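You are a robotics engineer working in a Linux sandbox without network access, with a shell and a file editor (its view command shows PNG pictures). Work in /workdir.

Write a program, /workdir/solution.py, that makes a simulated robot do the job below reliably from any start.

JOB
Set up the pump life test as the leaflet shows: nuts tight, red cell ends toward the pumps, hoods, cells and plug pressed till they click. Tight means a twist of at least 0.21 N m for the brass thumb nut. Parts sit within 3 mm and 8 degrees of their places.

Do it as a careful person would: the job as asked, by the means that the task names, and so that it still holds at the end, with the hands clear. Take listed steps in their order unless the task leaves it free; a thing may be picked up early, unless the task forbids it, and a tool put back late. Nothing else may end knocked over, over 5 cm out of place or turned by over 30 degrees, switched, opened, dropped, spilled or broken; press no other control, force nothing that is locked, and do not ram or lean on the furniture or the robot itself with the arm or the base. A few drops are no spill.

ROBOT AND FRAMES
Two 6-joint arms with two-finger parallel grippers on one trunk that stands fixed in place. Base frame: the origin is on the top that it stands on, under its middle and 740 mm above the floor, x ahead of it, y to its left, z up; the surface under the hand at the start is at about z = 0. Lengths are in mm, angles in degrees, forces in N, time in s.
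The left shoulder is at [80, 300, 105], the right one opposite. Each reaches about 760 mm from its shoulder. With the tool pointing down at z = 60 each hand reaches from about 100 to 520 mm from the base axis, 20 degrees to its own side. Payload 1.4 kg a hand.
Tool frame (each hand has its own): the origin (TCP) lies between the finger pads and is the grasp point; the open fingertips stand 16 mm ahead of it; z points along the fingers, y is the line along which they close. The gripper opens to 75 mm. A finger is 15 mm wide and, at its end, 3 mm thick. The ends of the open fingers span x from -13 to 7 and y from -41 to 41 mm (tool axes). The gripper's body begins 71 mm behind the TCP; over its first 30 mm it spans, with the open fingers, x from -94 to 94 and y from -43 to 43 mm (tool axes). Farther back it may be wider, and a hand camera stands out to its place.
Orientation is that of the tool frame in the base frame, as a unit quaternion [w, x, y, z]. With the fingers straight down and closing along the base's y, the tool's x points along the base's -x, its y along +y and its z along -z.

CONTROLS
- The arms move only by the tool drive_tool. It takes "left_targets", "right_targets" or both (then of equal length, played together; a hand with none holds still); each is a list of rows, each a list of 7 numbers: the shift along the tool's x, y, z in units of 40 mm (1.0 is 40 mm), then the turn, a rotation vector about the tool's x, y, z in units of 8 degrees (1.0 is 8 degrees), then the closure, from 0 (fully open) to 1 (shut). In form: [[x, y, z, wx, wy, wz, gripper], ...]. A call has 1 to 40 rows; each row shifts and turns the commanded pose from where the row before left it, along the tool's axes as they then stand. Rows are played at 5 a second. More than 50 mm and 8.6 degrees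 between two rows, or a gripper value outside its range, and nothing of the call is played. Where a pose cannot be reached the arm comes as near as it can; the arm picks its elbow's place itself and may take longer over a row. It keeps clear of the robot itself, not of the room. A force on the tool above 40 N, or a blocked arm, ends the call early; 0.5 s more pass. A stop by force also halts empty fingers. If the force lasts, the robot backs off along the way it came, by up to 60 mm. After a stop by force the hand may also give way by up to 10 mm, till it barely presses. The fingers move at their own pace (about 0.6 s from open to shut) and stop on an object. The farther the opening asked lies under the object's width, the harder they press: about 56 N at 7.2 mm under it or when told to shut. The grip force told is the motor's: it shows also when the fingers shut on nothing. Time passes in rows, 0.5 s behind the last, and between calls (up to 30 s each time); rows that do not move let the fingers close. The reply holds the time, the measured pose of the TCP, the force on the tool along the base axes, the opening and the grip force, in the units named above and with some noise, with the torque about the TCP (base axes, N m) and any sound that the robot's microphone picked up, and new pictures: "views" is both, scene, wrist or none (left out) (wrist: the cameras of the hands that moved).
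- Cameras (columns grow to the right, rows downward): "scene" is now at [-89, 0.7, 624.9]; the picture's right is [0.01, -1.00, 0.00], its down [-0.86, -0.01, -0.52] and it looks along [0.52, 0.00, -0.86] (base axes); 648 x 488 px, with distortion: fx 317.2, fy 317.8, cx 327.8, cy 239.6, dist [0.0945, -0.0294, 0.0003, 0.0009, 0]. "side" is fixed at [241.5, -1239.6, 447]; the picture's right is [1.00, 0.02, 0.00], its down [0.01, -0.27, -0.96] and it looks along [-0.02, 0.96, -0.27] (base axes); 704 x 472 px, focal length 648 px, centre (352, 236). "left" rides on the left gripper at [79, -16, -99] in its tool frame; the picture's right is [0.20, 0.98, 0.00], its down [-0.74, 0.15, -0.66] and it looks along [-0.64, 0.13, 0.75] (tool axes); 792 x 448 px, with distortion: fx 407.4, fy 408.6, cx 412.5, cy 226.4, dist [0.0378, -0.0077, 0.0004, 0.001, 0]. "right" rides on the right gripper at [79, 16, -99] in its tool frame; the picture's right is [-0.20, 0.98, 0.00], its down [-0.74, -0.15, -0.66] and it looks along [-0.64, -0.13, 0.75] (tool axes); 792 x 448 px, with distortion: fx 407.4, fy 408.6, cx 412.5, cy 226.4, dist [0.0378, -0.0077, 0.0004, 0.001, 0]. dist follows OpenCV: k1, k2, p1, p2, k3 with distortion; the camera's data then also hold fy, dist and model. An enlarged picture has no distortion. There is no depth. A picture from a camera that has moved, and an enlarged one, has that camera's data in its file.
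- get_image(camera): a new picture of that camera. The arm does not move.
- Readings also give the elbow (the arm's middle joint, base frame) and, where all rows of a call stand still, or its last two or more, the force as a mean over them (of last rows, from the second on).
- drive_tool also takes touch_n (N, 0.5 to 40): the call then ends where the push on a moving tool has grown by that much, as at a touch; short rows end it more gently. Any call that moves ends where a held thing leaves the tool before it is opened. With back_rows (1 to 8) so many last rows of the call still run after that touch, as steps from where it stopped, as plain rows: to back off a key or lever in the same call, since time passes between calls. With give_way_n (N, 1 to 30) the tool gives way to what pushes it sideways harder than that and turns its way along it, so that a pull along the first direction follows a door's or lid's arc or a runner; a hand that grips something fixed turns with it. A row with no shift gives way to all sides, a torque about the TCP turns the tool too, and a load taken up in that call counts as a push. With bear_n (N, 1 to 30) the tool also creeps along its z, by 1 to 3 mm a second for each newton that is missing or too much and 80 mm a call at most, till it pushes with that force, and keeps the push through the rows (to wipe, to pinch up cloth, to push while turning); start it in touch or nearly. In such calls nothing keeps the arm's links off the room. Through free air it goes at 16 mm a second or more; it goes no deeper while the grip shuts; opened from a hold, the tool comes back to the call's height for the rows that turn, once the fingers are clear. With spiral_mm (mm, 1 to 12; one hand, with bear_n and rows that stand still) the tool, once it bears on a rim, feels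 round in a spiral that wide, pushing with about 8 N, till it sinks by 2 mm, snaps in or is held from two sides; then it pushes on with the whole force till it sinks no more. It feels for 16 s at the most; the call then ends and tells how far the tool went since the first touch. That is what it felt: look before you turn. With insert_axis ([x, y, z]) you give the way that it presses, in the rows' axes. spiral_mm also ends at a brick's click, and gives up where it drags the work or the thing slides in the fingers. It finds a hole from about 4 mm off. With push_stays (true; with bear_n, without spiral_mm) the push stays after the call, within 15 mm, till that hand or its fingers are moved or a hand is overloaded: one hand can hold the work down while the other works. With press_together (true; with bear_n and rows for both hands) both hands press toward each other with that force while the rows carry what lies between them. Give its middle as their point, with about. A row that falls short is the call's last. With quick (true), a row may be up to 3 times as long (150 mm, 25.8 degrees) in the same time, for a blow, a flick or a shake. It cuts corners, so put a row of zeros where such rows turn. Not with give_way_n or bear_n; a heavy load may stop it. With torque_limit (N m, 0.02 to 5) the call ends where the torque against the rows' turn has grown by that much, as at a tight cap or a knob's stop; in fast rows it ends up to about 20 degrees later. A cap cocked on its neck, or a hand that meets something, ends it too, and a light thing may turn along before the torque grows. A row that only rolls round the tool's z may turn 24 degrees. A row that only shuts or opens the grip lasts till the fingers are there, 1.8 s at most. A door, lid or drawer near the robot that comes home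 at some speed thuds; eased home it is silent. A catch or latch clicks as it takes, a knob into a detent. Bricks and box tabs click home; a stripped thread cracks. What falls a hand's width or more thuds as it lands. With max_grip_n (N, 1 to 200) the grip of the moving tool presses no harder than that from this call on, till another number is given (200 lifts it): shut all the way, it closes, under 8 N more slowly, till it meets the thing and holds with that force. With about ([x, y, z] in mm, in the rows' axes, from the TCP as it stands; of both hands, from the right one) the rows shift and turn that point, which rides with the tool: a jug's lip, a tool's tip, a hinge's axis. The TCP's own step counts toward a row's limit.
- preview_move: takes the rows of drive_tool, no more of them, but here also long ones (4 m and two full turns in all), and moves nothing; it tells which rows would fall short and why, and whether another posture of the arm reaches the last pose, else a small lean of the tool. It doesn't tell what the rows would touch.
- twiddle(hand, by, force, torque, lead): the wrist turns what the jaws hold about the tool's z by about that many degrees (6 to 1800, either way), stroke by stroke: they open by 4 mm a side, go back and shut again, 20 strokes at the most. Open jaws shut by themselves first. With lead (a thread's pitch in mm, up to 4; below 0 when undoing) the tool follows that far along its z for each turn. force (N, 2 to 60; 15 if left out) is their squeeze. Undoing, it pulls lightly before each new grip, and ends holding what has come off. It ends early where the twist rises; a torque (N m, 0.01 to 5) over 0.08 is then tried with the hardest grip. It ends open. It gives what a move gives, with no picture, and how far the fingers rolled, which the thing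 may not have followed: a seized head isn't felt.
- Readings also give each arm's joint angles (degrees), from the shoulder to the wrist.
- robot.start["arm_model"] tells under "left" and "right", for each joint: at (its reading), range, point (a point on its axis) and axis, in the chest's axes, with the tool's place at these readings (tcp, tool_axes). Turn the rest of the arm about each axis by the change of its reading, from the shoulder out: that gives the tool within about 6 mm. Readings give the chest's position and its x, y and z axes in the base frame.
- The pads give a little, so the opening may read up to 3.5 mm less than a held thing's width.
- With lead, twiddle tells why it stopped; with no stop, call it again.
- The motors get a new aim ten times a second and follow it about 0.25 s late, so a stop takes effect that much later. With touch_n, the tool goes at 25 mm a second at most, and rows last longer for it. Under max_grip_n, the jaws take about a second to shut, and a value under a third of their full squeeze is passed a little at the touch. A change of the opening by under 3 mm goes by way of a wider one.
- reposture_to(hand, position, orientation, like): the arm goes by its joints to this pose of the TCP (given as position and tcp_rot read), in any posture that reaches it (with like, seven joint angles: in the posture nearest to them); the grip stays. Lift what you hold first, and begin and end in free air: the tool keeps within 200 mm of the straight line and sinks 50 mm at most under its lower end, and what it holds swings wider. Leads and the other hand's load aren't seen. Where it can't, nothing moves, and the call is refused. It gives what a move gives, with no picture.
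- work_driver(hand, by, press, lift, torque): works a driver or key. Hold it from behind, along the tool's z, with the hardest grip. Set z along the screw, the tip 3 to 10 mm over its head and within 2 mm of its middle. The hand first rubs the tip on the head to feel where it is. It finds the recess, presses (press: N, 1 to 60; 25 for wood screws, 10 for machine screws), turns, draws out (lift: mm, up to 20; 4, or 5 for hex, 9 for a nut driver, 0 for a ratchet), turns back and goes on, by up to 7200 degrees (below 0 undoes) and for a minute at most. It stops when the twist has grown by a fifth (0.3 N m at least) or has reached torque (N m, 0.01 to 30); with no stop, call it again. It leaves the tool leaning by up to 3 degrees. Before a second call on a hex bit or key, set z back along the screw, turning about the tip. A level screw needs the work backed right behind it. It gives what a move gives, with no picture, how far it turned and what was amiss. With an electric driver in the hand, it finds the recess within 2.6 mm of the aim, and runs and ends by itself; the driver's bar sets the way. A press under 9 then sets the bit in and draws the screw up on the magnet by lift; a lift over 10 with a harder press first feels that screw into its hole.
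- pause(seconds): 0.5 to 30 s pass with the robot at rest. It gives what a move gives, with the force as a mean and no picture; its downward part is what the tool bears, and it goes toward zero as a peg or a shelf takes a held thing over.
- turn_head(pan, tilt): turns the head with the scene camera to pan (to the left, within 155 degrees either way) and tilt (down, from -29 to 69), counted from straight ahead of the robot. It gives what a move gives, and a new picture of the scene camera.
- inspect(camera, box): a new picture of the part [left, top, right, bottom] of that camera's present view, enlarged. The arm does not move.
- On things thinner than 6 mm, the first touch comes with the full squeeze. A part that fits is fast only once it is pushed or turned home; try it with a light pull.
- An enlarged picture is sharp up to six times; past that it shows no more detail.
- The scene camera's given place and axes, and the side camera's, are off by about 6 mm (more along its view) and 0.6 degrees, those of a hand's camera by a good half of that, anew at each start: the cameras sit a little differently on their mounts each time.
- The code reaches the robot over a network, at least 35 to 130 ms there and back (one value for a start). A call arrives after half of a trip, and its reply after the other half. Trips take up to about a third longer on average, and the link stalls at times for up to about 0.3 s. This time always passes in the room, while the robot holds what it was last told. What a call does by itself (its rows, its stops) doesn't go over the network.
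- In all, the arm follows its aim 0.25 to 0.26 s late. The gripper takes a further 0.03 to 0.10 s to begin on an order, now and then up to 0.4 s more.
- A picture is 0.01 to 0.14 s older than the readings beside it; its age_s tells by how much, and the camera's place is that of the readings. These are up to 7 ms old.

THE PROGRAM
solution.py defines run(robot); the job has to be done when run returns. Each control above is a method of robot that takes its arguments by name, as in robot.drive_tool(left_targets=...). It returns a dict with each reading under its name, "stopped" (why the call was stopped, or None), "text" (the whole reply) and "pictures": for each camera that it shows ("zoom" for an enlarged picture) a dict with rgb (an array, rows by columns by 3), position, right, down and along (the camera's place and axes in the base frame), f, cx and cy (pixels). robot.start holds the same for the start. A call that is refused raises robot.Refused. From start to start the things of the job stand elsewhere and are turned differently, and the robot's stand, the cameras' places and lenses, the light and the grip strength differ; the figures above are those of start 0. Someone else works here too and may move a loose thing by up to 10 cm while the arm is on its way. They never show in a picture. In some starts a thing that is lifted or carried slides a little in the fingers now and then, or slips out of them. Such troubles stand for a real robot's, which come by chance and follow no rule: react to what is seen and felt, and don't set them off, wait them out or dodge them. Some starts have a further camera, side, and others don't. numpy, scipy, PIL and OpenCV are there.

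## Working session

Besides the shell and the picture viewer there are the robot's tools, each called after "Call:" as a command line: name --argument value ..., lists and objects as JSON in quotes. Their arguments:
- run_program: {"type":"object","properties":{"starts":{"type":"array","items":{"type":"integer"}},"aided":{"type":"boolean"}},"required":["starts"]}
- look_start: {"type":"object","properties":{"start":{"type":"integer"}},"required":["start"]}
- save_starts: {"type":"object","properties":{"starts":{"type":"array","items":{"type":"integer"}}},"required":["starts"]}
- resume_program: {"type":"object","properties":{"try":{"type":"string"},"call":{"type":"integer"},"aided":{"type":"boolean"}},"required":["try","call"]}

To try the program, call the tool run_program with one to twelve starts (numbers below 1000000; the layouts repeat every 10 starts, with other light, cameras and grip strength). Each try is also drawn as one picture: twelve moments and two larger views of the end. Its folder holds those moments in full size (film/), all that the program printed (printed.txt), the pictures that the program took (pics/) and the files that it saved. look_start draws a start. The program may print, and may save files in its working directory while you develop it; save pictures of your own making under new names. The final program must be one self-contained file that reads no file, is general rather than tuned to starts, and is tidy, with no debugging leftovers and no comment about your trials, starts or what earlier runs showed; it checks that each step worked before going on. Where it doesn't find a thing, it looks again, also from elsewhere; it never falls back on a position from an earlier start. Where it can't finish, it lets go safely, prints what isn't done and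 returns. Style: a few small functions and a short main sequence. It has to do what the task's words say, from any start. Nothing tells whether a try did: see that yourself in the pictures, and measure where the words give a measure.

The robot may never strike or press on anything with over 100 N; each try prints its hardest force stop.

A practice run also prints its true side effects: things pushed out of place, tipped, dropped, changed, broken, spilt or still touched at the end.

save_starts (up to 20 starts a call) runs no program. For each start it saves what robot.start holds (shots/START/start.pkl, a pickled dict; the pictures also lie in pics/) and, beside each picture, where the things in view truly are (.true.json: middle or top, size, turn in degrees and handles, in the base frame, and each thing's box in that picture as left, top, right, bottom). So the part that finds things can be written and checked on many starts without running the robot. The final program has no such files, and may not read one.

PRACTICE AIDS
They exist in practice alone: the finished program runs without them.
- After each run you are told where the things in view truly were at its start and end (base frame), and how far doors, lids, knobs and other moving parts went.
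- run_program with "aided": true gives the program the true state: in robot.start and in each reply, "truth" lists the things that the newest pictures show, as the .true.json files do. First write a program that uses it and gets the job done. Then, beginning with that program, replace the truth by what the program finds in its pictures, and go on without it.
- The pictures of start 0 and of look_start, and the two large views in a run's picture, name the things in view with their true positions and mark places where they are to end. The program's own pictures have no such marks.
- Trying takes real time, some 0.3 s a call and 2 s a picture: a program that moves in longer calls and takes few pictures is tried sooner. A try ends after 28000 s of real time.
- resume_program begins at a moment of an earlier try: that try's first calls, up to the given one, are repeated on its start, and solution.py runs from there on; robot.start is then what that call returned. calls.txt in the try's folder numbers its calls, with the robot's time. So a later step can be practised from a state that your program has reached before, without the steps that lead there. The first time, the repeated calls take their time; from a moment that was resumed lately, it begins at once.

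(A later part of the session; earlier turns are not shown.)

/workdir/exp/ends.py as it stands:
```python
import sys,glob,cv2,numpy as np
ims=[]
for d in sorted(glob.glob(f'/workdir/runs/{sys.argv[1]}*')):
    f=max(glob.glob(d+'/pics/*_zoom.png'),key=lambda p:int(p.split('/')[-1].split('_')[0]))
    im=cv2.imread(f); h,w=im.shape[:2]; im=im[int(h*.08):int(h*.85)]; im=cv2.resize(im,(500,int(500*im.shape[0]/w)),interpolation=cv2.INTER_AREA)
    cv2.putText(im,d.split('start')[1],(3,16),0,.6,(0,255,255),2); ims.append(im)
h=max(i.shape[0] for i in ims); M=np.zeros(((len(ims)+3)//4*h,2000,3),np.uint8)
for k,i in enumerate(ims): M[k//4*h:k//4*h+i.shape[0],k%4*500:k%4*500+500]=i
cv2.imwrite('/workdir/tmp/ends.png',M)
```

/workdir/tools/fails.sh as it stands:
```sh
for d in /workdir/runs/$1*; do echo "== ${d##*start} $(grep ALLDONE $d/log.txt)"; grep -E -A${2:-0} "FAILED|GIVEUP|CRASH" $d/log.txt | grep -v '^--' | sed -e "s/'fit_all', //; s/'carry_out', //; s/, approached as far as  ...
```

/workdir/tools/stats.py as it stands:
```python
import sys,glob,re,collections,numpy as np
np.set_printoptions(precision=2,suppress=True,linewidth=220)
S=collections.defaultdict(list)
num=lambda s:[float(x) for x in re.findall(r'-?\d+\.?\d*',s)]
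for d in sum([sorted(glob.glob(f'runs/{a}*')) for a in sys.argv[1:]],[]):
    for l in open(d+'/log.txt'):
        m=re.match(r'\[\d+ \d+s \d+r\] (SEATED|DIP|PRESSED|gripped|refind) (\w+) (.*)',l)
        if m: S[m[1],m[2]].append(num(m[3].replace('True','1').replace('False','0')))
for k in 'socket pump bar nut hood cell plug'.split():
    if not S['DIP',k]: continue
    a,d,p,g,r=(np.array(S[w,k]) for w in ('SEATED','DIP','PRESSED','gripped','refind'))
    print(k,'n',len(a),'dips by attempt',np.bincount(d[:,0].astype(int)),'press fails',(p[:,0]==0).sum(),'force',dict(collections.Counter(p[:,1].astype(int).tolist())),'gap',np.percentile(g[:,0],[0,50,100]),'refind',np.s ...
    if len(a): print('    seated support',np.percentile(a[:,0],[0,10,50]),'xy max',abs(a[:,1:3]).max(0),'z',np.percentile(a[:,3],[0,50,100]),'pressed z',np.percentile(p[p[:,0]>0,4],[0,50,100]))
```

Call:
run_program --starts '[265,1029,1108,1032,1009,1036,1046,1081,1099,1114,1000,1075]'

```text
start 265: the program ran to its end; ended at 1505 s after 1116 calls; force stops 0; side effects: none; picture: runs/035_start265/film.png
truly, at the start (base frame, mm): clamp bar middle [470.0, 45.0, 20.0], turned -90.0 degrees; contact socket middle [154.0, 260.0, 13.0], turned -80.0 degrees; green-banded pump middle [390.0, 325.0, 55.0], turned -90.0 degrees; contact socket middle [178.0, 147.0, 13.0], turned -76.0 degrees; green-banded pump middle [450.0, 325.0, 55.0], turned -20.0 degrees; contact socket middle [222.0, 313.0, 13.0], turned -51.0 degrees; green-banded pump middle [390.0, 265.0, 55.0], turned 50.0 degrees; contact socket middle [294.0, 294.0, 13.0], turned -68.0 degrees; green-banded pump middle [450.0, 265.0, 55.0], turned 120.0 degrees; blue battery cell middle [450.0, -148.0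, 13.0], turned -90.0 degrees; mist hood middle [109.0, -60.0, 25.0], turned -58.0 degrees; blue battery cell middle [451.0, -213.0, 13.0], turned 90.0 degrees; mist hood middle [127.0, -223.0, 25.0], turned -59.0 degrees; blue battery cell middle [450.0, -240.0, 13.0], turned 90.0 degrees; mist hood middle [360.0, -166.0, 25.0], turned -68.0 degrees; blue battery cell middle [450.0, -286.0, 13.0], turned -90.0 degrees
truly, at the end (base frame, mm): clamp bar middle [349.0, 45.0, 86.0], turned -90.0 degrees; contact socket middle [350.0, 121.0, 25.0], turned -167.0 degrees; green-banded pump middle [349.0, -30.0, 65.0], turned -136.0 degrees; contact socket middle [349.0, 20.0, 25.0], turned -91.0 degrees; green-banded pump middle [349.0, 72.0, 65.0], turned -49.0 degrees; contact socket middle [350.0, 71.0, 25.0], turned -126.0 degrees; green-banded pump middle [349.0, 19.0, 65.0], turned 18.0 degrees; contact socket middle [349.0, -30.0, 25.0], turned -167.0 degrees; green-banded pump middle [350.0, 121.0, 65.0], turned 104.0 degrees; blue battery cell middle [274.0, 70.0, 22.0], turned -90.0 degrees; mist hood middle [350.0, 120.0, 111.0], turned -13.0 degrees; blue battery cell middle [274.0, -30.0, 22.0], turned -90.0 degrees; mist hood middle [349.0, -30.0, 111.0], turned -158.0 degrees; blue battery cell middle [274.0, 20.0, 22.0], turned -90.0 degrees; mist hood middle [349.0, 20.0, 111.0], turned -49.0 degrees; blue battery cell middle [274.0, 120.0, 22.0], turned -90.0 degrees
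Trying again, as the socket is no longer where it was.
The pump life test is set up.

start 1029: the program ran to its end; ended at 1654 s after 1182 calls; force stops 0; side effects: none; picture: runs/035_start1029/film.png
truly, at the start (base frame, mm): clamp bar middle [470.0, -5.0, 20.0], turned -90.0 degrees; contact socket middle [305.0, 333.0, 13.0], turned -81.0 degrees; green-banded pump middle [390.0, 275.0, 55.0], turned -90.0 degrees; contact socket middle [253.0, 195.0, 13.0], turned -67.0 degrees; green-banded pump middle [450.0, 275.0, 55.0], turned -20.0 degrees; contact socket middle [249.0, 300.0, 13.0], turned -108.0 degrees; green-banded pump middle [390.0, 215.0, 55.0], turned 50.0 degrees; contact socket middle [185.0, 210.0, 13.0], turned -54.0 degrees; green-banded pump middle [450.0, 215.0, 55.0], turned 120.0 degrees; blue battery cell middle [450.0, -198.0, 13.0], turned -90.0 degrees; mist hood middle [184.0, -155.0, 25.0], turned -104.0 degrees; blue battery cell middle [450.0, -244.0, 13.0], turned 90.0 degrees; mist hood middle [245.0, -215.0, 25.0], turned -106.0 degrees; blue battery cell middle [450.0, -290.0, 13.0], turned 90.0 degrees; mist hood middle [300.0, -213.0, 25.0], turned -73.0 degrees; blue battery cell middle [450.0, -336.0, 13.0], turned -90.0 degrees
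truly, at the end (base frame, mm): clamp bar middle [349.0, -6.0, 86.0], turned -90.0 degrees; contact socket middle [349.0, -80.0, 25.0], turned -179.0 degrees; green-banded pump middle [349.0, -80.0, 65.0], turned -134.0 degrees; contact socket middle [349.0, -30.0, 25.0], turned -114.0 degrees; green-banded pump middle [349.0, 21.0, 65.0], turned -94.0 degrees; contact socket middle [349.0, 21.0, 25.0], turned -175.0 degrees; green-banded pump middle [348.0, -30.0, 65.0], turned -9.0 degrees; contact socket middle [350.0, 71.0, 25.0], turned -124.0 degrees; green-banded pump middle [349.0, 71.0, 65.0], turned 62.0 degrees; blue battery cell middle [274.0, 20.0, 22.0], turned -90.0 degrees; mist hood middle [349.0, -31.0, 111.0], turned -91.0 degrees; blue battery cell middle [274.0, -80.0, 22.0], turned -90.0 degrees; mist hood middle [349.0, 19.0, 111.0], turned -74.0 degrees; blue battery cell middle [274.0, -30.0, 22.0], turned -91.0 degrees; mist hood middle [349.0, 69.0, 111.0], turned -28.0 degrees; blue battery cell middle [274.0, 70.0, 22.0], turned -90.0 degrees
The pump life test is set up.

start 1108: the program ran to its end; ended at 1657 s after 1158 calls; force stops 0; side effects: none; picture: runs/035_start1108/film.png
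truly, at the start (base frame, mm): clamp bar middle [470.0, -5.0, 20.0], turned -90.0 degrees; contact socket middle [150.0, 264.0, 13.0], turned -109.0 degrees; green-banded pump middle [390.0, 275.0, 55.0], turned -90.0 degrees; contact socket middle [219.0, 189.0, 13.0], turned -82.0 degrees; green-banded pump middle [450.0, 275.0, 55.0], turned -20.0 degrees; contact socket middle [293.0, 276.0, 13.0], turned -98.0 degrees; green-banded pump middle [390.0, 215.0, 55.0], turned 50.0 degrees; contact socket middle [321.0, 211.0, 13.0], turned -77.0 degrees; green-banded pump middle [450.0, 215.0, 55.0], turned 120.0 degrees; blue battery cell middle [450.0, -198.0, 13.0], turned -90.0 degrees; mist hood middle [198.0, -207.0, 25.0], turned -117.0 degrees; blue battery cell middle [450.0, -244.0, 13.0], turned 90.0 degrees; mist hood middle [345.0, -325.0, 25.0], turned -62.0 degrees; blue battery cell middle [450.0, -290.0, 13.0], turned 90.0 degrees; mist hood middle [272.0, -223.0, 25.0], turned -97.0 degrees; blue battery cell middle [450.0, -336.0, 13.0], turned -90.0 degrees
truly, at the end (base frame, mm): clamp bar middle [349.0, -4.0, 86.0], turned -90.0 degrees; contact socket middle [350.0, 70.0, 25.0], turned 156.0 degrees; green-banded pump middle [349.0, -80.0, 65.0], turned -147.0 degrees; contact socket middle [350.0, -29.0, 25.0], turned -178.0 degrees; green-banded pump middle [350.0, 69.0, 65.0], turned -120.0 degrees; contact socket middle [350.0, -80.0, 25.0], turned -174.0 degrees; green-banded pump middle [350.0, -30.0, 65.0], turned -4.0 degrees; contact socket middle [349.0, 20.0, 25.0], turned -120.0 degrees; green-banded pump middle [348.0, 20.0, 65.0], turned 94.0 degrees; blue battery cell middle [274.0, 20.0, 22.0], turned -90.0 degrees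; mist hood middle [349.0, -29.0, 111.0], turned -80.0 degrees; blue battery cell middle [274.0, -80.0, 22.0], turned -90.0 degrees; mist hood middle [349.0, 21.0, 111.0], turned -6.0 degrees; blue battery cell middle [274.0, -30.0, 22.0], turned -90.0 degrees; mist hood middle [349.0, 71.0, 111.0], turned -59.0 degrees; blue battery cell middle [274.0, 70.0, 22.0], turned -90.0 degrees
Trying again, as the socket is no longer where it was.
The pump life test is set up.

start 1032: the program ran to its end; ended at 1682 s after 1162 calls; force stops 0; side effects: none; picture: runs/035_start1032/film.png
truly, at the start (base frame, mm): clamp bar middle [470.0, -5.0, 20.0], turned -90.0 degrees; contact socket middle [150.0, 241.0, 13.0], turned -88.0 degrees; green-banded pump middle [390.0, 275.0, 55.0], turned -90.0 degrees; contact socket middle [156.0, 110.0, 13.0], turned -78.0 degrees; green-banded pump middle [450.0, 275.0, 55.0], turned -20.0 degrees; contact socket middle [277.0, 271.0, 13.0], turned -68.0 degrees; green-banded pump middle [390.0, 215.0, 55.0], turned 50.0 degrees; contact socket middle [291.0, 204.0, 13.0], turned -85.0 degrees; green-banded pump middle [450.0, 215.0, 55.0], turned 120.0 degrees; blue battery cell middle [450.0, -198.0, 13.0], turned -90.0 degrees; mist hood middle [181.0, -186.0, 25.0], turned -56.0 degrees; blue battery cell middle [450.0, -244.0, 13.0], turned 90.0 degrees; mist hood middle [238.0, -269.0, 25.0], turned -76.0 degrees; blue battery cell middle [457.0, -275.0, 13.0], turned 90.0 degrees; mist hood middle [351.0, -194.0, 25.0], turned -92.0 degrees; blue battery cell middle [439.0, -336.0, 13.0], turned -91.0 degrees
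truly, at the end (base frame, mm): clamp bar middle [350.0, -4.0, 86.0], turned -90.0 degrees; contact socket middle [350.0, 71.0, 25.0], turned -162.0 degrees; green-banded pump middle [349.0, -79.0, 65.0], turned -131.0 degrees; contact socket middle [349.0, -30.0, 25.0], turned -75.0 degrees; green-banded pump middle [348.0, 21.0, 65.0], turned -45.0 degrees; contact socket middle [349.0, 21.0, 25.0], turned -120.0 degrees; green-banded pump middle [349.0, -30.0, 65.0], turned -19.0 degrees; contact socket middle [350.0, -79.0, 25.0], turned -164.0 degrees; green-banded pump middle [349.0, 71.0, 65.0], turned 95.0 degrees; blue battery cell middle [274.0, 20.0, 22.0], turned -90.0 degrees; mist hood middle [350.0, 21.0, 111.0], turned -28.0 degrees; blue battery cell middle [274.0, -30.0, 22.0], turned -90.0 degrees; mist hood middle [350.0, -29.0, 111.0], turned -9.0 degrees; blue battery cell middle [274.0, -80.0, 22.0], turned -90.0 degrees; mist hood middle [350.0, -79.0, 111.0], turned -69.0 degrees; blue battery cell middle [274.0, 70.0, 22.0], turned -90.0 degrees
Trying again, as something is in the left hand's way.
The pump life test is set up.

start 1009: the program ran to its end; ended at 1605 s after 1151 calls; force stops 0; side effects: none; picture: runs/035_start1009/film.png
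truly, at the start (base frame, mm): clamp bar middle [470.0, -5.0, 20.0], turned -90.0 degrees; contact socket middle [305.0, 333.0, 13.0], turned -81.0 degrees; green-banded pump middle [390.0, 275.0, 55.0], turned -90.0 degrees; contact socket middle [253.0, 195.0, 13.0], turned -67.0 degrees; green-banded pump middle [450.0, 275.0, 55.0], turned -20.0 degrees; contact socket middle [249.0, 300.0, 13.0], turned -108.0 degrees; green-banded pump middle [390.0, 215.0, 55.0], turned 50.0 degrees; contact socket middle [185.0, 210.0, 13.0], turned -54.0 degrees; green-banded pump middle [450.0, 215.0, 55.0], turned 120.0 degrees; blue battery cell middle [450.0, -198.0, 13.0], turned -90.0 degrees; mist hood middle [184.0, -155.0, 25.0], turned -104.0 degrees; blue battery cell middle [450.0, -244.0, 13.0], turned 90.0 degrees; mist hood middle [245.0, -215.0, 25.0], turned -106.0 degrees; blue battery cell middle [450.0, -290.0, 13.0], turned 90.0 degrees; mist hood middle [300.0, -213.0, 25.0], turned -73.0 degrees; blue battery cell middle [450.0, -336.0, 13.0], turned -90.0 degrees
truly, at the end (base frame, mm): clamp bar middle [349.0, -6.0, 86.0], turned -90.0 degrees; contact socket middle [350.0, -30.0, 25.0], turned -144.0 degrees; green-banded pump middle [349.0, -79.0, 65.0], turned -133.0 degrees; contact socket middle [349.0, -80.0, 25.0], turned -139.0 degrees; green-banded pump middle [350.0, 21.0, 65.0], turned -87.0 degrees; contact socket middle [350.0, 21.0, 25.0], turned 178.0 degrees; green-banded pump middle [350.0, -30.0, 65.0], turned -7.0 degrees; contact socket middle [349.0, 70.0, 25.0], turned -126.0 degrees; green-banded pump middle [350.0, 70.0, 65.0], turned 52.0 degrees; blue battery cell middle [274.0, 20.0, 22.0], turned -90.0 degrees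; mist hood middle [349.0, -31.0, 111.0], turned -89.0 degrees; blue battery cell middle [274.0, -80.0, 22.0], turned -90.0 degrees; mist hood middle [349.0, 19.0, 111.0], turned -73.0 degrees; blue battery cell middle [274.0, -30.0, 22.0], turned -90.0 degrees; mist hood middle [350.0, 69.0, 111.0], turned -27.0 degrees; blue battery cell middle [274.0, 70.0, 22.0], turned -90.0 degrees
The pump life test is set up.

start 1036: the program ran to its end; ended at 1615 s after 1184 calls; force stops 0; side effects: none; picture: runs/035_start1036/film.png
truly, at the start (base frame, mm): clamp bar middle [470.0, -5.0, 20.0], turned -90.0 degrees; contact socket middle [165.0, 239.0, 13.0], turned -95.0 degrees; green-banded pump middle [390.0, 275.0, 55.0], turned -90.0 degrees; contact socket middle [115.0, 79.0, 13.0], turned -99.0 degrees; green-banded pump middle [450.0, 275.0, 55.0], turned -20.0 degrees; contact socket middle [234.0, 282.0, 13.0], turned -62.0 degrees; green-banded pump middle [390.0, 215.0, 55.0], turned 50.0 degrees; contact socket middle [260.0, 195.0, 13.0], turned -126.0 degrees; green-banded pump middle [450.0, 215.0, 55.0], turned 120.0 degrees; blue battery cell middle [450.0, -198.0, 13.0], turned -90.0 degrees; mist hood middle [163.0, -139.0, 25.0], turned -107.0 degrees; blue battery cell middle [450.0, -244.0, 13.0], turned 90.0 degrees; mist hood middle [119.0, -206.0, 25.0], turned -96.0 degrees; blue battery cell middle [450.0, -305.0, 13.0], turned 90.0 degrees; mist hood middle [238.0, -231.0, 25.0], turned -85.0 degrees; blue battery cell middle [450.0, -336.0, 13.0], turned -90.0 degrees
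truly, at the end (base frame, mm): clamp bar middle [350.0, -6.0, 86.0], turned -90.0 degrees; contact socket middle [349.0, 71.0, 25.0], turned -175.0 degrees; green-banded pump middle [350.0, -80.0, 65.0], turned -134.0 degrees; contact socket middle [349.0, -30.0, 25.0], turned -71.0 degrees; green-banded pump middle [349.0, 20.0, 65.0], turned -45.0 degrees; contact socket middle [349.0, 20.0, 25.0], turned -126.0 degrees; green-banded pump middle [349.0, -30.0, 65.0], turned -7.0 degrees; contact socket middle [350.0, -80.0, 25.0], turned 162.0 degrees; green-banded pump middle [349.0, 71.0, 65.0], turned 92.0 degrees; blue battery cell middle [274.0, 70.0, 22.0], turned -90.0 degrees; mist hood middle [350.0, 69.0, 111.0], turned -63.0 degrees; blue battery cell middle [274.0, -80.0, 22.0], turned -90.0 degrees; mist hood middle [349.0, -81.0, 111.0], turned -47.0 degrees; blue battery cell middle [274.0, -30.0, 22.0], turned -90.0 degrees; mist hood middle [350.0, -31.0, 111.0], turned -45.0 degrees; blue battery cell middle [274.0, 20.0, 22.0], turned -90.0 degrees
The pump life test is set up.

start 1046: the program ran to its end; ended at 1600 s after 1131 calls; force stops 0; side effects: none; picture: runs/035_start1046/film.png
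truly, at the start (base frame, mm): clamp bar middle [470.0, -5.0, 20.0], turned -90.0 degrees; contact socket middle [165.0, 239.0, 13.0], turned -95.0 degrees; green-banded pump middle [390.0, 275.0, 55.0], turned -90.0 degrees; contact socket middle [115.0, 79.0, 13.0], turned -99.0 degrees; green-banded pump middle [450.0, 275.0, 55.0], turned -20.0 degrees; contact socket middle [234.0, 282.0, 13.0], turned -62.0 degrees; green-banded pump middle [390.0, 215.0, 55.0], turned 50.0 degrees; contact socket middle [260.0, 195.0, 13.0], turned -126.0 degrees; green-banded pump middle [450.0, 215.0, 55.0], turned 120.0 degrees; blue battery cell middle [450.0, -198.0, 13.0], turned -90.0 degrees; mist hood middle [163.0, -139.0, 25.0], turned -107.0 degrees; blue battery cell middle [450.0, -244.0, 13.0], turned 90.0 degrees; mist hood middle [119.0, -206.0, 25.0], turned -96.0 degrees; blue battery cell middle [450.0, -305.0, 13.0], turned 90.0 degrees; mist hood middle [238.0, -231.0, 25.0], turned -85.0 degrees; blue battery cell middle [450.0, -336.0, 13.0], turned -90.0 degrees
truly, at the end (base frame, mm): clamp bar middle [349.0, -5.0, 86.0], turned -90.0 degrees; contact socket middle [349.0, 70.0, 25.0], turned 180.0 degrees; green-banded pump middle [349.0, -80.0, 65.0], turned -132.0 degrees; contact socket middle [349.0, -80.0, 25.0], turned -118.0 degrees; green-banded pump middle [349.0, 21.0, 65.0], turned -43.0 degrees; contact socket middle [350.0, 20.0, 25.0], turned -136.0 degrees; green-banded pump middle [350.0, -31.0, 65.0], turned -19.0 degrees; contact socket middle [351.0, -30.0, 25.0], turned -157.0 degrees; green-banded pump middle [349.0, 70.0, 65.0], turned 93.0 degrees; blue battery cell middle [274.0, 70.0, 22.0], turned -90.0 degrees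; mist hood middle [349.0, 70.0, 111.0], turned -62.0 degrees; blue battery cell middle [274.0, -80.0, 22.0], turned -90.0 degrees; mist hood middle [349.0, -80.0, 111.0], turned -74.0 degrees; blue battery cell middle [274.0, -30.0, 22.0], turned -90.0 degrees; mist hood middle [349.0, -30.0, 111.0], turned -35.0 degrees; blue battery cell middle [274.0, 20.0, 22.0], turned -90.0 degrees
The pump life test is set up.

start 1081: the program ran to its end; ended at 1690 s after 1108 calls; force stops 0; side effects: none; picture: runs/035_start1081/film.png
truly, at the start (base frame, mm): clamp bar middle [420.0, 45.0, 20.0], turned -90.0 degrees; contact socket middle [137.0, 330.0, 13.0], turned -82.0 degrees; green-banded pump middle [340.0, 325.0, 55.0], turned -90.0 degrees; contact socket middle [131.0, 213.0, 13.0], turned -100.0 degrees; green-banded pump middle [400.0, 325.0, 55.0], turned -20.0 degrees; contact socket middle [194.0, 246.0, 13.0], turned -68.0 degrees; green-banded pump middle [340.0, 265.0, 55.0], turned 50.0 degrees; contact socket middle [267.0, 269.0, 13.0], turned -95.0 degrees; green-banded pump middle [400.0, 265.0, 55.0], turned 120.0 degrees; blue battery cell middle [400.0, -148.0, 13.0], turned -90.0 degrees; mist hood middle [148.0, -124.0, 25.0], turned -82.0 degrees; blue battery cell middle [400.0, -194.0, 13.0], turned 90.0 degrees; mist hood middle [151.0, -254.0, 25.0], turned -53.0 degrees; blue battery cell middle [403.0, -255.0, 13.0], turned 90.0 degrees; mist hood middle [154.0, -180.0, 25.0], turned -86.0 degrees; blue battery cell middle [400.0, -286.0, 13.0], turned -90.0 degrees
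truly, at the end (base frame, mm): clamp bar middle [299.0, 46.0, 86.0], turned -90.0 degrees; contact socket middle [300.0, -30.0, 25.0], turned -100.0 degrees; green-banded pump middle [300.0, -31.0, 65.0], turned -154.0 degrees; contact socket middle [300.0, 119.0, 25.0], turned -164.0 degrees; green-banded pump middle [300.0, 69.0, 65.0], turned -98.0 degrees; contact socket middle [300.0, 70.0, 25.0], turned -122.0 degrees; green-banded pump middle [299.0, 19.0, 65.0], turned -9.0 degrees; contact socket middle [299.0, 20.0, 25.0], turned -163.0 degrees; green-banded pump middle [300.0, 119.0, 65.0], turned 46.0 degrees; blue battery cell middle [224.0, 70.0, 22.0], turned -90.0 degrees; mist hood middle [299.0, 121.0, 111.0], turned -43.0 degrees; blue battery cell middle [224.0, -30.0, 22.0], turned -90.0 degrees; mist hood middle [299.0, -29.0, 111.0], turned 129.0 degrees; blue battery cell middle [224.0, 20.0, 22.0], turned -90.0 degrees; mist hood middle [299.0, 21.0, 111.0], turned -64.0 degrees; blue battery cell middle [224.0, 120.0, 22.0], turned -90.0 degrees
The pump life test is set up.

start 1099: the program ran to its end; ended at 1724 s after 1179 calls; force stops 0; side effects: none; picture: runs/035_start1099/film.png
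truly, at the start (base frame, mm): clamp bar middle [470.0, -5.0, 20.0], turned -90.0 degrees; contact socket middle [305.0, 333.0, 13.0], turned -81.0 degrees; green-banded pump middle [390.0, 275.0, 55.0], turned -90.0 degrees; contact socket middle [253.0, 195.0, 13.0], turned -67.0 degrees; green-banded pump middle [450.0, 275.0, 55.0], turned -20.0 degrees; contact socket middle [249.0, 300.0, 13.0], turned -108.0 degrees; green-banded pump middle [390.0, 215.0, 55.0], turned 50.0 degrees; contact socket middle [185.0, 210.0, 13.0], turned -54.0 degrees; green-banded pump middle [450.0, 215.0, 55.0], turned 120.0 degrees; blue battery cell middle [450.0, -198.0, 13.0], turned -90.0 degrees; mist hood middle [184.0, -155.0, 25.0], turned -104.0 degrees; blue battery cell middle [450.0, -244.0, 13.0], turned 90.0 degrees; mist hood middle [245.0, -215.0, 25.0], turned -106.0 degrees; blue battery cell middle [450.0, -290.0, 13.0], turned 90.0 degrees; mist hood middle [300.0, -213.0, 25.0], turned -73.0 degrees; blue battery cell middle [450.0, -336.0, 13.0], turned -90.0 degrees
truly, at the end (base frame, mm): clamp bar middle [349.0, -5.0, 86.0], turned -90.0 degrees; contact socket middle [349.0, -80.0, 25.0], turned -178.0 degrees; green-banded pump middle [350.0, -81.0, 65.0], turned -133.0 degrees; contact socket middle [349.0, -30.0, 25.0], turned -111.0 degrees; green-banded pump middle [350.0, 20.0, 65.0], turned -90.0 degrees; contact socket middle [349.0, 20.0, 25.0], turned 179.0 degrees; green-banded pump middle [349.0, -29.0, 65.0], turned -6.0 degrees; contact socket middle [349.0, 70.0, 25.0], turned -122.0 degrees; green-banded pump middle [350.0, 70.0, 65.0], turned 51.0 degrees; blue battery cell middle [274.0, 20.0, 22.0], turned -90.0 degrees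; mist hood middle [349.0, -30.0, 111.0], turned -91.0 degrees; blue battery cell middle [274.0, -80.0, 22.0], turned -90.0 degrees; mist hood middle [350.0, 20.0, 111.0], turned -68.0 degrees; blue battery cell middle [274.0, -30.0, 22.0], turned -90.0 degrees; mist hood middle [350.0, 70.0, 111.0], turned -26.0 degrees; blue battery cell middle [274.0, 70.0, 22.0], turned -90.0 degrees
Trying again, as the nut is no longer where it was.
The pump life test is set up.

start 1114: the program ran to its end; ended at 1634 s after 1148 calls; force stops 0; side effects: none; picture: runs/035_start1114/film.png
truly, at the start (base frame, mm): clamp bar middle [420.0, 45.0, 20.0], turned -90.0 degrees; contact socket middle [200.0, 329.0, 13.0], turned -85.0 degrees; green-banded pump middle [340.0, 325.0, 55.0], turned -90.0 degrees; contact socket middle [115.0, 199.0, 13.0], turned -104.0 degrees; green-banded pump middle [400.0, 325.0, 55.0], turned -20.0 degrees; contact socket middle [198.0, 267.0, 13.0], turned -125.0 degrees; green-banded pump middle [340.0, 265.0, 55.0], turned 50.0 degrees; contact socket middle [273.0, 301.0, 13.0], turned -91.0 degrees; green-banded pump middle [400.0, 265.0, 55.0], turned 120.0 degrees; blue battery cell middle [400.0, -148.0, 13.0], turned -90.0 degrees; mist hood middle [104.0, -43.0, 25.0], turned -104.0 degrees; blue battery cell middle [400.0, -194.0, 13.0], turned 90.0 degrees; mist hood middle [90.0, -123.0, 25.0], turned -95.0 degrees; blue battery cell middle [400.0, -240.0, 13.0], turned 90.0 degrees; mist hood middle [181.0, -149.0, 25.0], turned -62.0 degrees; blue battery cell middle [399.0, -286.0, 13.0], turned -91.0 degrees
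truly, at the end (base frame, mm): clamp bar middle [299.0, 46.0, 86.0], turned -90.0 degrees; contact socket middle [299.0, -30.0, 25.0], turned 135.0 degrees; green-banded pump middle [300.0, 20.0, 65.0], turned -170.0 degrees; contact socket middle [299.0, 120.0, 25.0], turned -150.0 degrees; green-banded pump middle [299.0, 121.0, 65.0], turned -53.0 degrees; contact socket middle [299.0, 71.0, 25.0], turned 147.0 degrees; green-banded pump middle [299.0, -29.0, 65.0], turned -13.0 degrees; contact socket middle [299.0, 20.0, 25.0], turned -177.0 degrees; green-banded pump middle [299.0, 71.0, 65.0], turned 91.0 degrees; blue battery cell middle [224.0, 70.0, 22.0], turned -90.0 degrees; mist hood middle [300.0, 121.0, 111.0], turned -50.0 degrees; blue battery cell middle [224.0, -30.0, 22.0], turned -90.0 degrees; mist hood middle [299.0, 21.0, 111.0], turned -86.0 degrees; blue battery cell middle [224.0, 20.0, 22.0], turned -90.0 degrees; mist hood middle [300.0, 71.0, 111.0], turned -32.0 degrees; blue battery cell middle [224.0, 120.0, 22.0], turned -90.0 degrees
Trying again, as a part slipped out of the fingers.
The pump life test is set up.

start 1000: the program ran to its end; ended at 1543 s after 1156 calls; force stops 0; side effects: none; picture: runs/035_start1000/film.png
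truly, at the start (base frame, mm): clamp bar middle [470.0, -3.0, 20.0], turned -89.0 degrees; contact socket middle [166.0, 268.0, 13.0], turned -88.0 degrees; green-banded pump middle [390.0, 275.0, 55.0], turned -90.0 degrees; contact socket middle [151.0, 137.0, 13.0], turned -119.0 degrees; green-banded pump middle [450.0, 275.0, 55.0], turned -20.0 degrees; contact socket middle [300.0, 299.0, 13.0], turned -96.0 degrees; green-banded pump middle [390.0, 215.0, 55.0], turned 50.0 degrees; contact socket middle [294.0, 186.0, 13.0], turned -80.0 degrees; green-banded pump middle [450.0, 215.0, 55.0], turned 120.0 degrees; blue battery cell middle [450.0, -198.0, 13.0], turned -90.0 degrees; mist hood middle [119.0, -139.0, 25.0], turned -59.0 degrees; blue battery cell middle [450.0, -244.0, 13.0], turned 90.0 degrees; mist hood middle [174.0, -175.0, 25.0], turned -73.0 degrees; blue battery cell middle [450.0, -290.0, 13.0], turned 90.0 degrees; mist hood middle [288.0, -196.0, 25.0], turned -112.0 degrees; blue battery cell middle [450.0, -336.0, 13.0], turned -90.0 degrees
truly, at the end (base frame, mm): clamp bar middle [349.0, -5.0, 86.0], turned -90.0 degrees; contact socket middle [350.0, 70.0, 25.0], turned -159.0 degrees; green-banded pump middle [349.0, -80.0, 65.0], turned -143.0 degrees; contact socket middle [350.0, 20.0, 25.0], turned -132.0 degrees; green-banded pump middle [349.0, 20.0, 65.0], turned -91.0 degrees; contact socket middle [349.0, -80.0, 25.0], turned 172.0 degrees; green-banded pump middle [349.0, -29.0, 65.0], turned -3.0 degrees; contact socket middle [349.0, -30.0, 25.0], turned -108.0 degrees; green-banded pump middle [349.0, 71.0, 65.0], turned 66.0 degrees; blue battery cell middle [274.0, 20.0, 22.0], turned -90.0 degrees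; mist hood middle [349.0, 70.0, 111.0], turned -20.0 degrees; blue battery cell middle [274.0, -80.0, 22.0], turned -90.0 degrees; mist hood middle [349.0, -80.0, 111.0], turned -41.0 degrees; blue battery cell middle [274.0, -30.0, 22.0], turned -90.0 degrees; mist hood middle [349.0, 20.0, 111.0], turned -103.0 degrees; blue battery cell middle [274.0, 70.0, 22.0], turned -90.0 degrees
Trying again, as the socket is no longer where it was.
The pump life test is set up.

start 1075: the program ran to its end; ended at 1554 s after 1119 calls; force stops 0; side effects: none; picture: runs/035_start1075/film.png
truly, at the start (base frame, mm): clamp bar middle [470.0, 45.0, 20.0], turned -90.0 degrees; contact socket middle [154.0, 260.0, 13.0], turned -80.0 degrees; green-banded pump middle [390.0, 325.0, 55.0], turned -90.0 degrees; contact socket middle [178.0, 147.0, 13.0], turned -76.0 degrees; green-banded pump middle [450.0, 325.0, 55.0], turned -20.0 degrees; contact socket middle [222.0, 313.0, 13.0], turned -51.0 degrees; green-banded pump middle [390.0, 265.0, 55.0], turned 50.0 degrees; contact socket middle [294.0, 294.0, 13.0], turned -68.0 degrees; green-banded pump middle [450.0, 265.0, 55.0], turned 120.0 degrees; blue battery cell middle [450.0, -148.0, 13.0], turned -90.0 degrees; mist hood middle [109.0, -60.0, 25.0], turned -58.0 degrees; blue battery cell middle [451.0, -213.0, 13.0], turned 90.0 degrees; mist hood middle [127.0, -223.0, 25.0], turned -59.0 degrees; blue battery cell middle [450.0, -240.0, 13.0], turned 90.0 degrees; mist hood middle [360.0, -166.0, 25.0], turned -68.0 degrees; blue battery cell middle [450.0, -286.0, 13.0], turned -90.0 degrees
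truly, at the end (base frame, mm): clamp bar middle [350.0, 44.0, 86.0], turned -90.0 degrees; contact socket middle [349.0, 120.0, 25.0], turned -173.0 degrees; green-banded pump middle [349.0, 19.0, 65.0], turned -119.0 degrees; contact socket middle [349.0, 19.0, 25.0], turned -95.0 degrees; green-banded pump middle [349.0, 120.0, 65.0], turned -43.0 degrees; contact socket middle [349.0, 70.0, 25.0], turned -133.0 degrees; green-banded pump middle [349.0, -31.0, 65.0], turned 7.0 degrees; contact socket middle [349.0, -30.0, 25.0], turned -145.0 degrees; green-banded pump middle [349.0, 71.0, 65.0], turned 93.0 degrees; blue battery cell middle [274.0, 70.0, 22.0], turned -90.0 degrees; mist hood middle [350.0, 119.0, 111.0], turned -12.0 degrees; blue battery cell middle [274.0, -30.0, 22.0], turned -90.0 degrees; mist hood middle [349.0, -31.0, 111.0], turned -149.0 degrees; blue battery cell middle [274.0, 20.0, 22.0], turned -90.0 degrees; mist hood middle [350.0, 19.0, 111.0], turned -50.0 degrees; blue battery cell middle [274.0, 120.0, 22.0], turned -90.0 degrees
Trying again, as a part slipped out of the fingers.
The pump life test is set up.
```

```bash
cd /workdir; bash tools/fails.sh 035 | cut -c1-220; python3 tools/stats.py 035 | tail -16; python3 exp/ends.py 035
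```

```text
== 1000 [1156 1543s 2491r] ALLDONE {}
[178 212s 378r] FAILED the socket is no longer where it was [take, refind]
== 1009 [1151 1605s 2576r] ALLDONE {}
== 1029 [1182 1654s 2520r] ALLDONE {}
== 1032 [1162 1682s 2512r] ALLDONE {}
[365 536s 828r] FAILED something is in the left hands way [take, grip, settle]
== 1036 [1184 1615s 2443r] ALLDONE {}
== 1046 [1131 1600s 2367r] ALLDONE {}
== 1075 [1119 1554s 2329r] ALLDONE {}
[465 700s 1075r] FAILED a part slipped out of the fingers [seat, insert, line_up, reach, travel, move]
== 1081 [1108 1690s 2326r] ALLDONE {}
== 1099 [1179 1724s 2692r] ALLDONE {}
[402 588s 939r] FAILED the nut is no longer where it was [take, refind]
== 1108 [1158 1657s 2468r] ALLDONE {}
[126 153s 274r] FAILED the socket is no longer where it was [take, refind]
== 1114 [1148 1634s 2337r] ALLDONE {}
[550 807s 1143r] FAILED a part slipped out of the fingers [seat, insert, line_up, reach, travel, move]
== 265 [1116 1505s 2235r] ALLDONE {}
[91 97s 158r] FAILED the socket is no longer where it was [take, refind]
socket n 48 dips by attempt [48  1] press fails 0 force {5: 48} gap [32.2  32.75 33.1 ] refind [0.   0.   0.13 0.58 0.59 0.59]
    seated support [0.39 0.45 0.54] xy max [1.68 1.56] z [-1.93 -0.16  1.64] pressed z [-1.12 -0.12  1.12]
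pump n 48 dips by attempt [48] press fails 0 force {5: 48} gap [23.2  23.55 23.9 ] refind [0.81 0.81 0.82 0.82 0.83 0.83]
    seated support [0.77 0.8  0.85] xy max [1.89 2.14] z [-1.69  0.38  3.  ] pressed z [-2.4  -0.4   0.61]
bar n 12 dips by attempt [12  2] press fails 0 force {5: 12} gap [41.3  41.55 41.8 ] refind [0.91 0.93 0.93 0.93 0.94 0.94]
    seated support [0.91 0.92 0.95] xy max [0.6  1.84] z [1.15 1.44 1.87] pressed z [-0.26  0.48  0.9 ]
nut n 24 dips by attempt [24] press fails 0 force {5: 39} gap [26.2 26.7 27. ] refind [0.01 0.53 0.6  0.61 0.64 0.65]
    seated support [0.56 0.58 0.65] xy max [1.28 0.85] z [-1.59 -0.73  0.78] pressed z [-2.17 -0.9   0.43]
hood n 48 dips by attempt [48] press fails 0 force {5: 49} gap [27.7 27.9 28.2] refind [0.62 0.62 0.64 0.64 0.64 0.65]
    seated support [0.4  0.56 0.73] xy max [0.82 0.73] z [-1.58 -0.09  0.91] pressed z [-2.94 -1.36 -0.16]
cell n 48 dips by attempt [48] press fails 0 force {13: 46, 5: 24, 9: 2} gap [13.  13.2 18.4] refind [0.62 0.62 0.64 0.64 0.65 0.65]
    seated support [0.68 0.72 0.76] xy max [0.77 0.16] z [0.16 0.59 1.15] pressed z [-2.02 -0.51  0.65]
plug n 12 dips by attempt [12] press fails 0 force {13: 12} gap [20.7 20.8 21. ] refind [0.98 1.   1.   1.   1.   1.  ]
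    seated support [0.93 0.98 1.  ] xy max [0.37 0.46] z [0.14 0.38 0.94] pressed z [-0.94 -0.41 -0.01]
```

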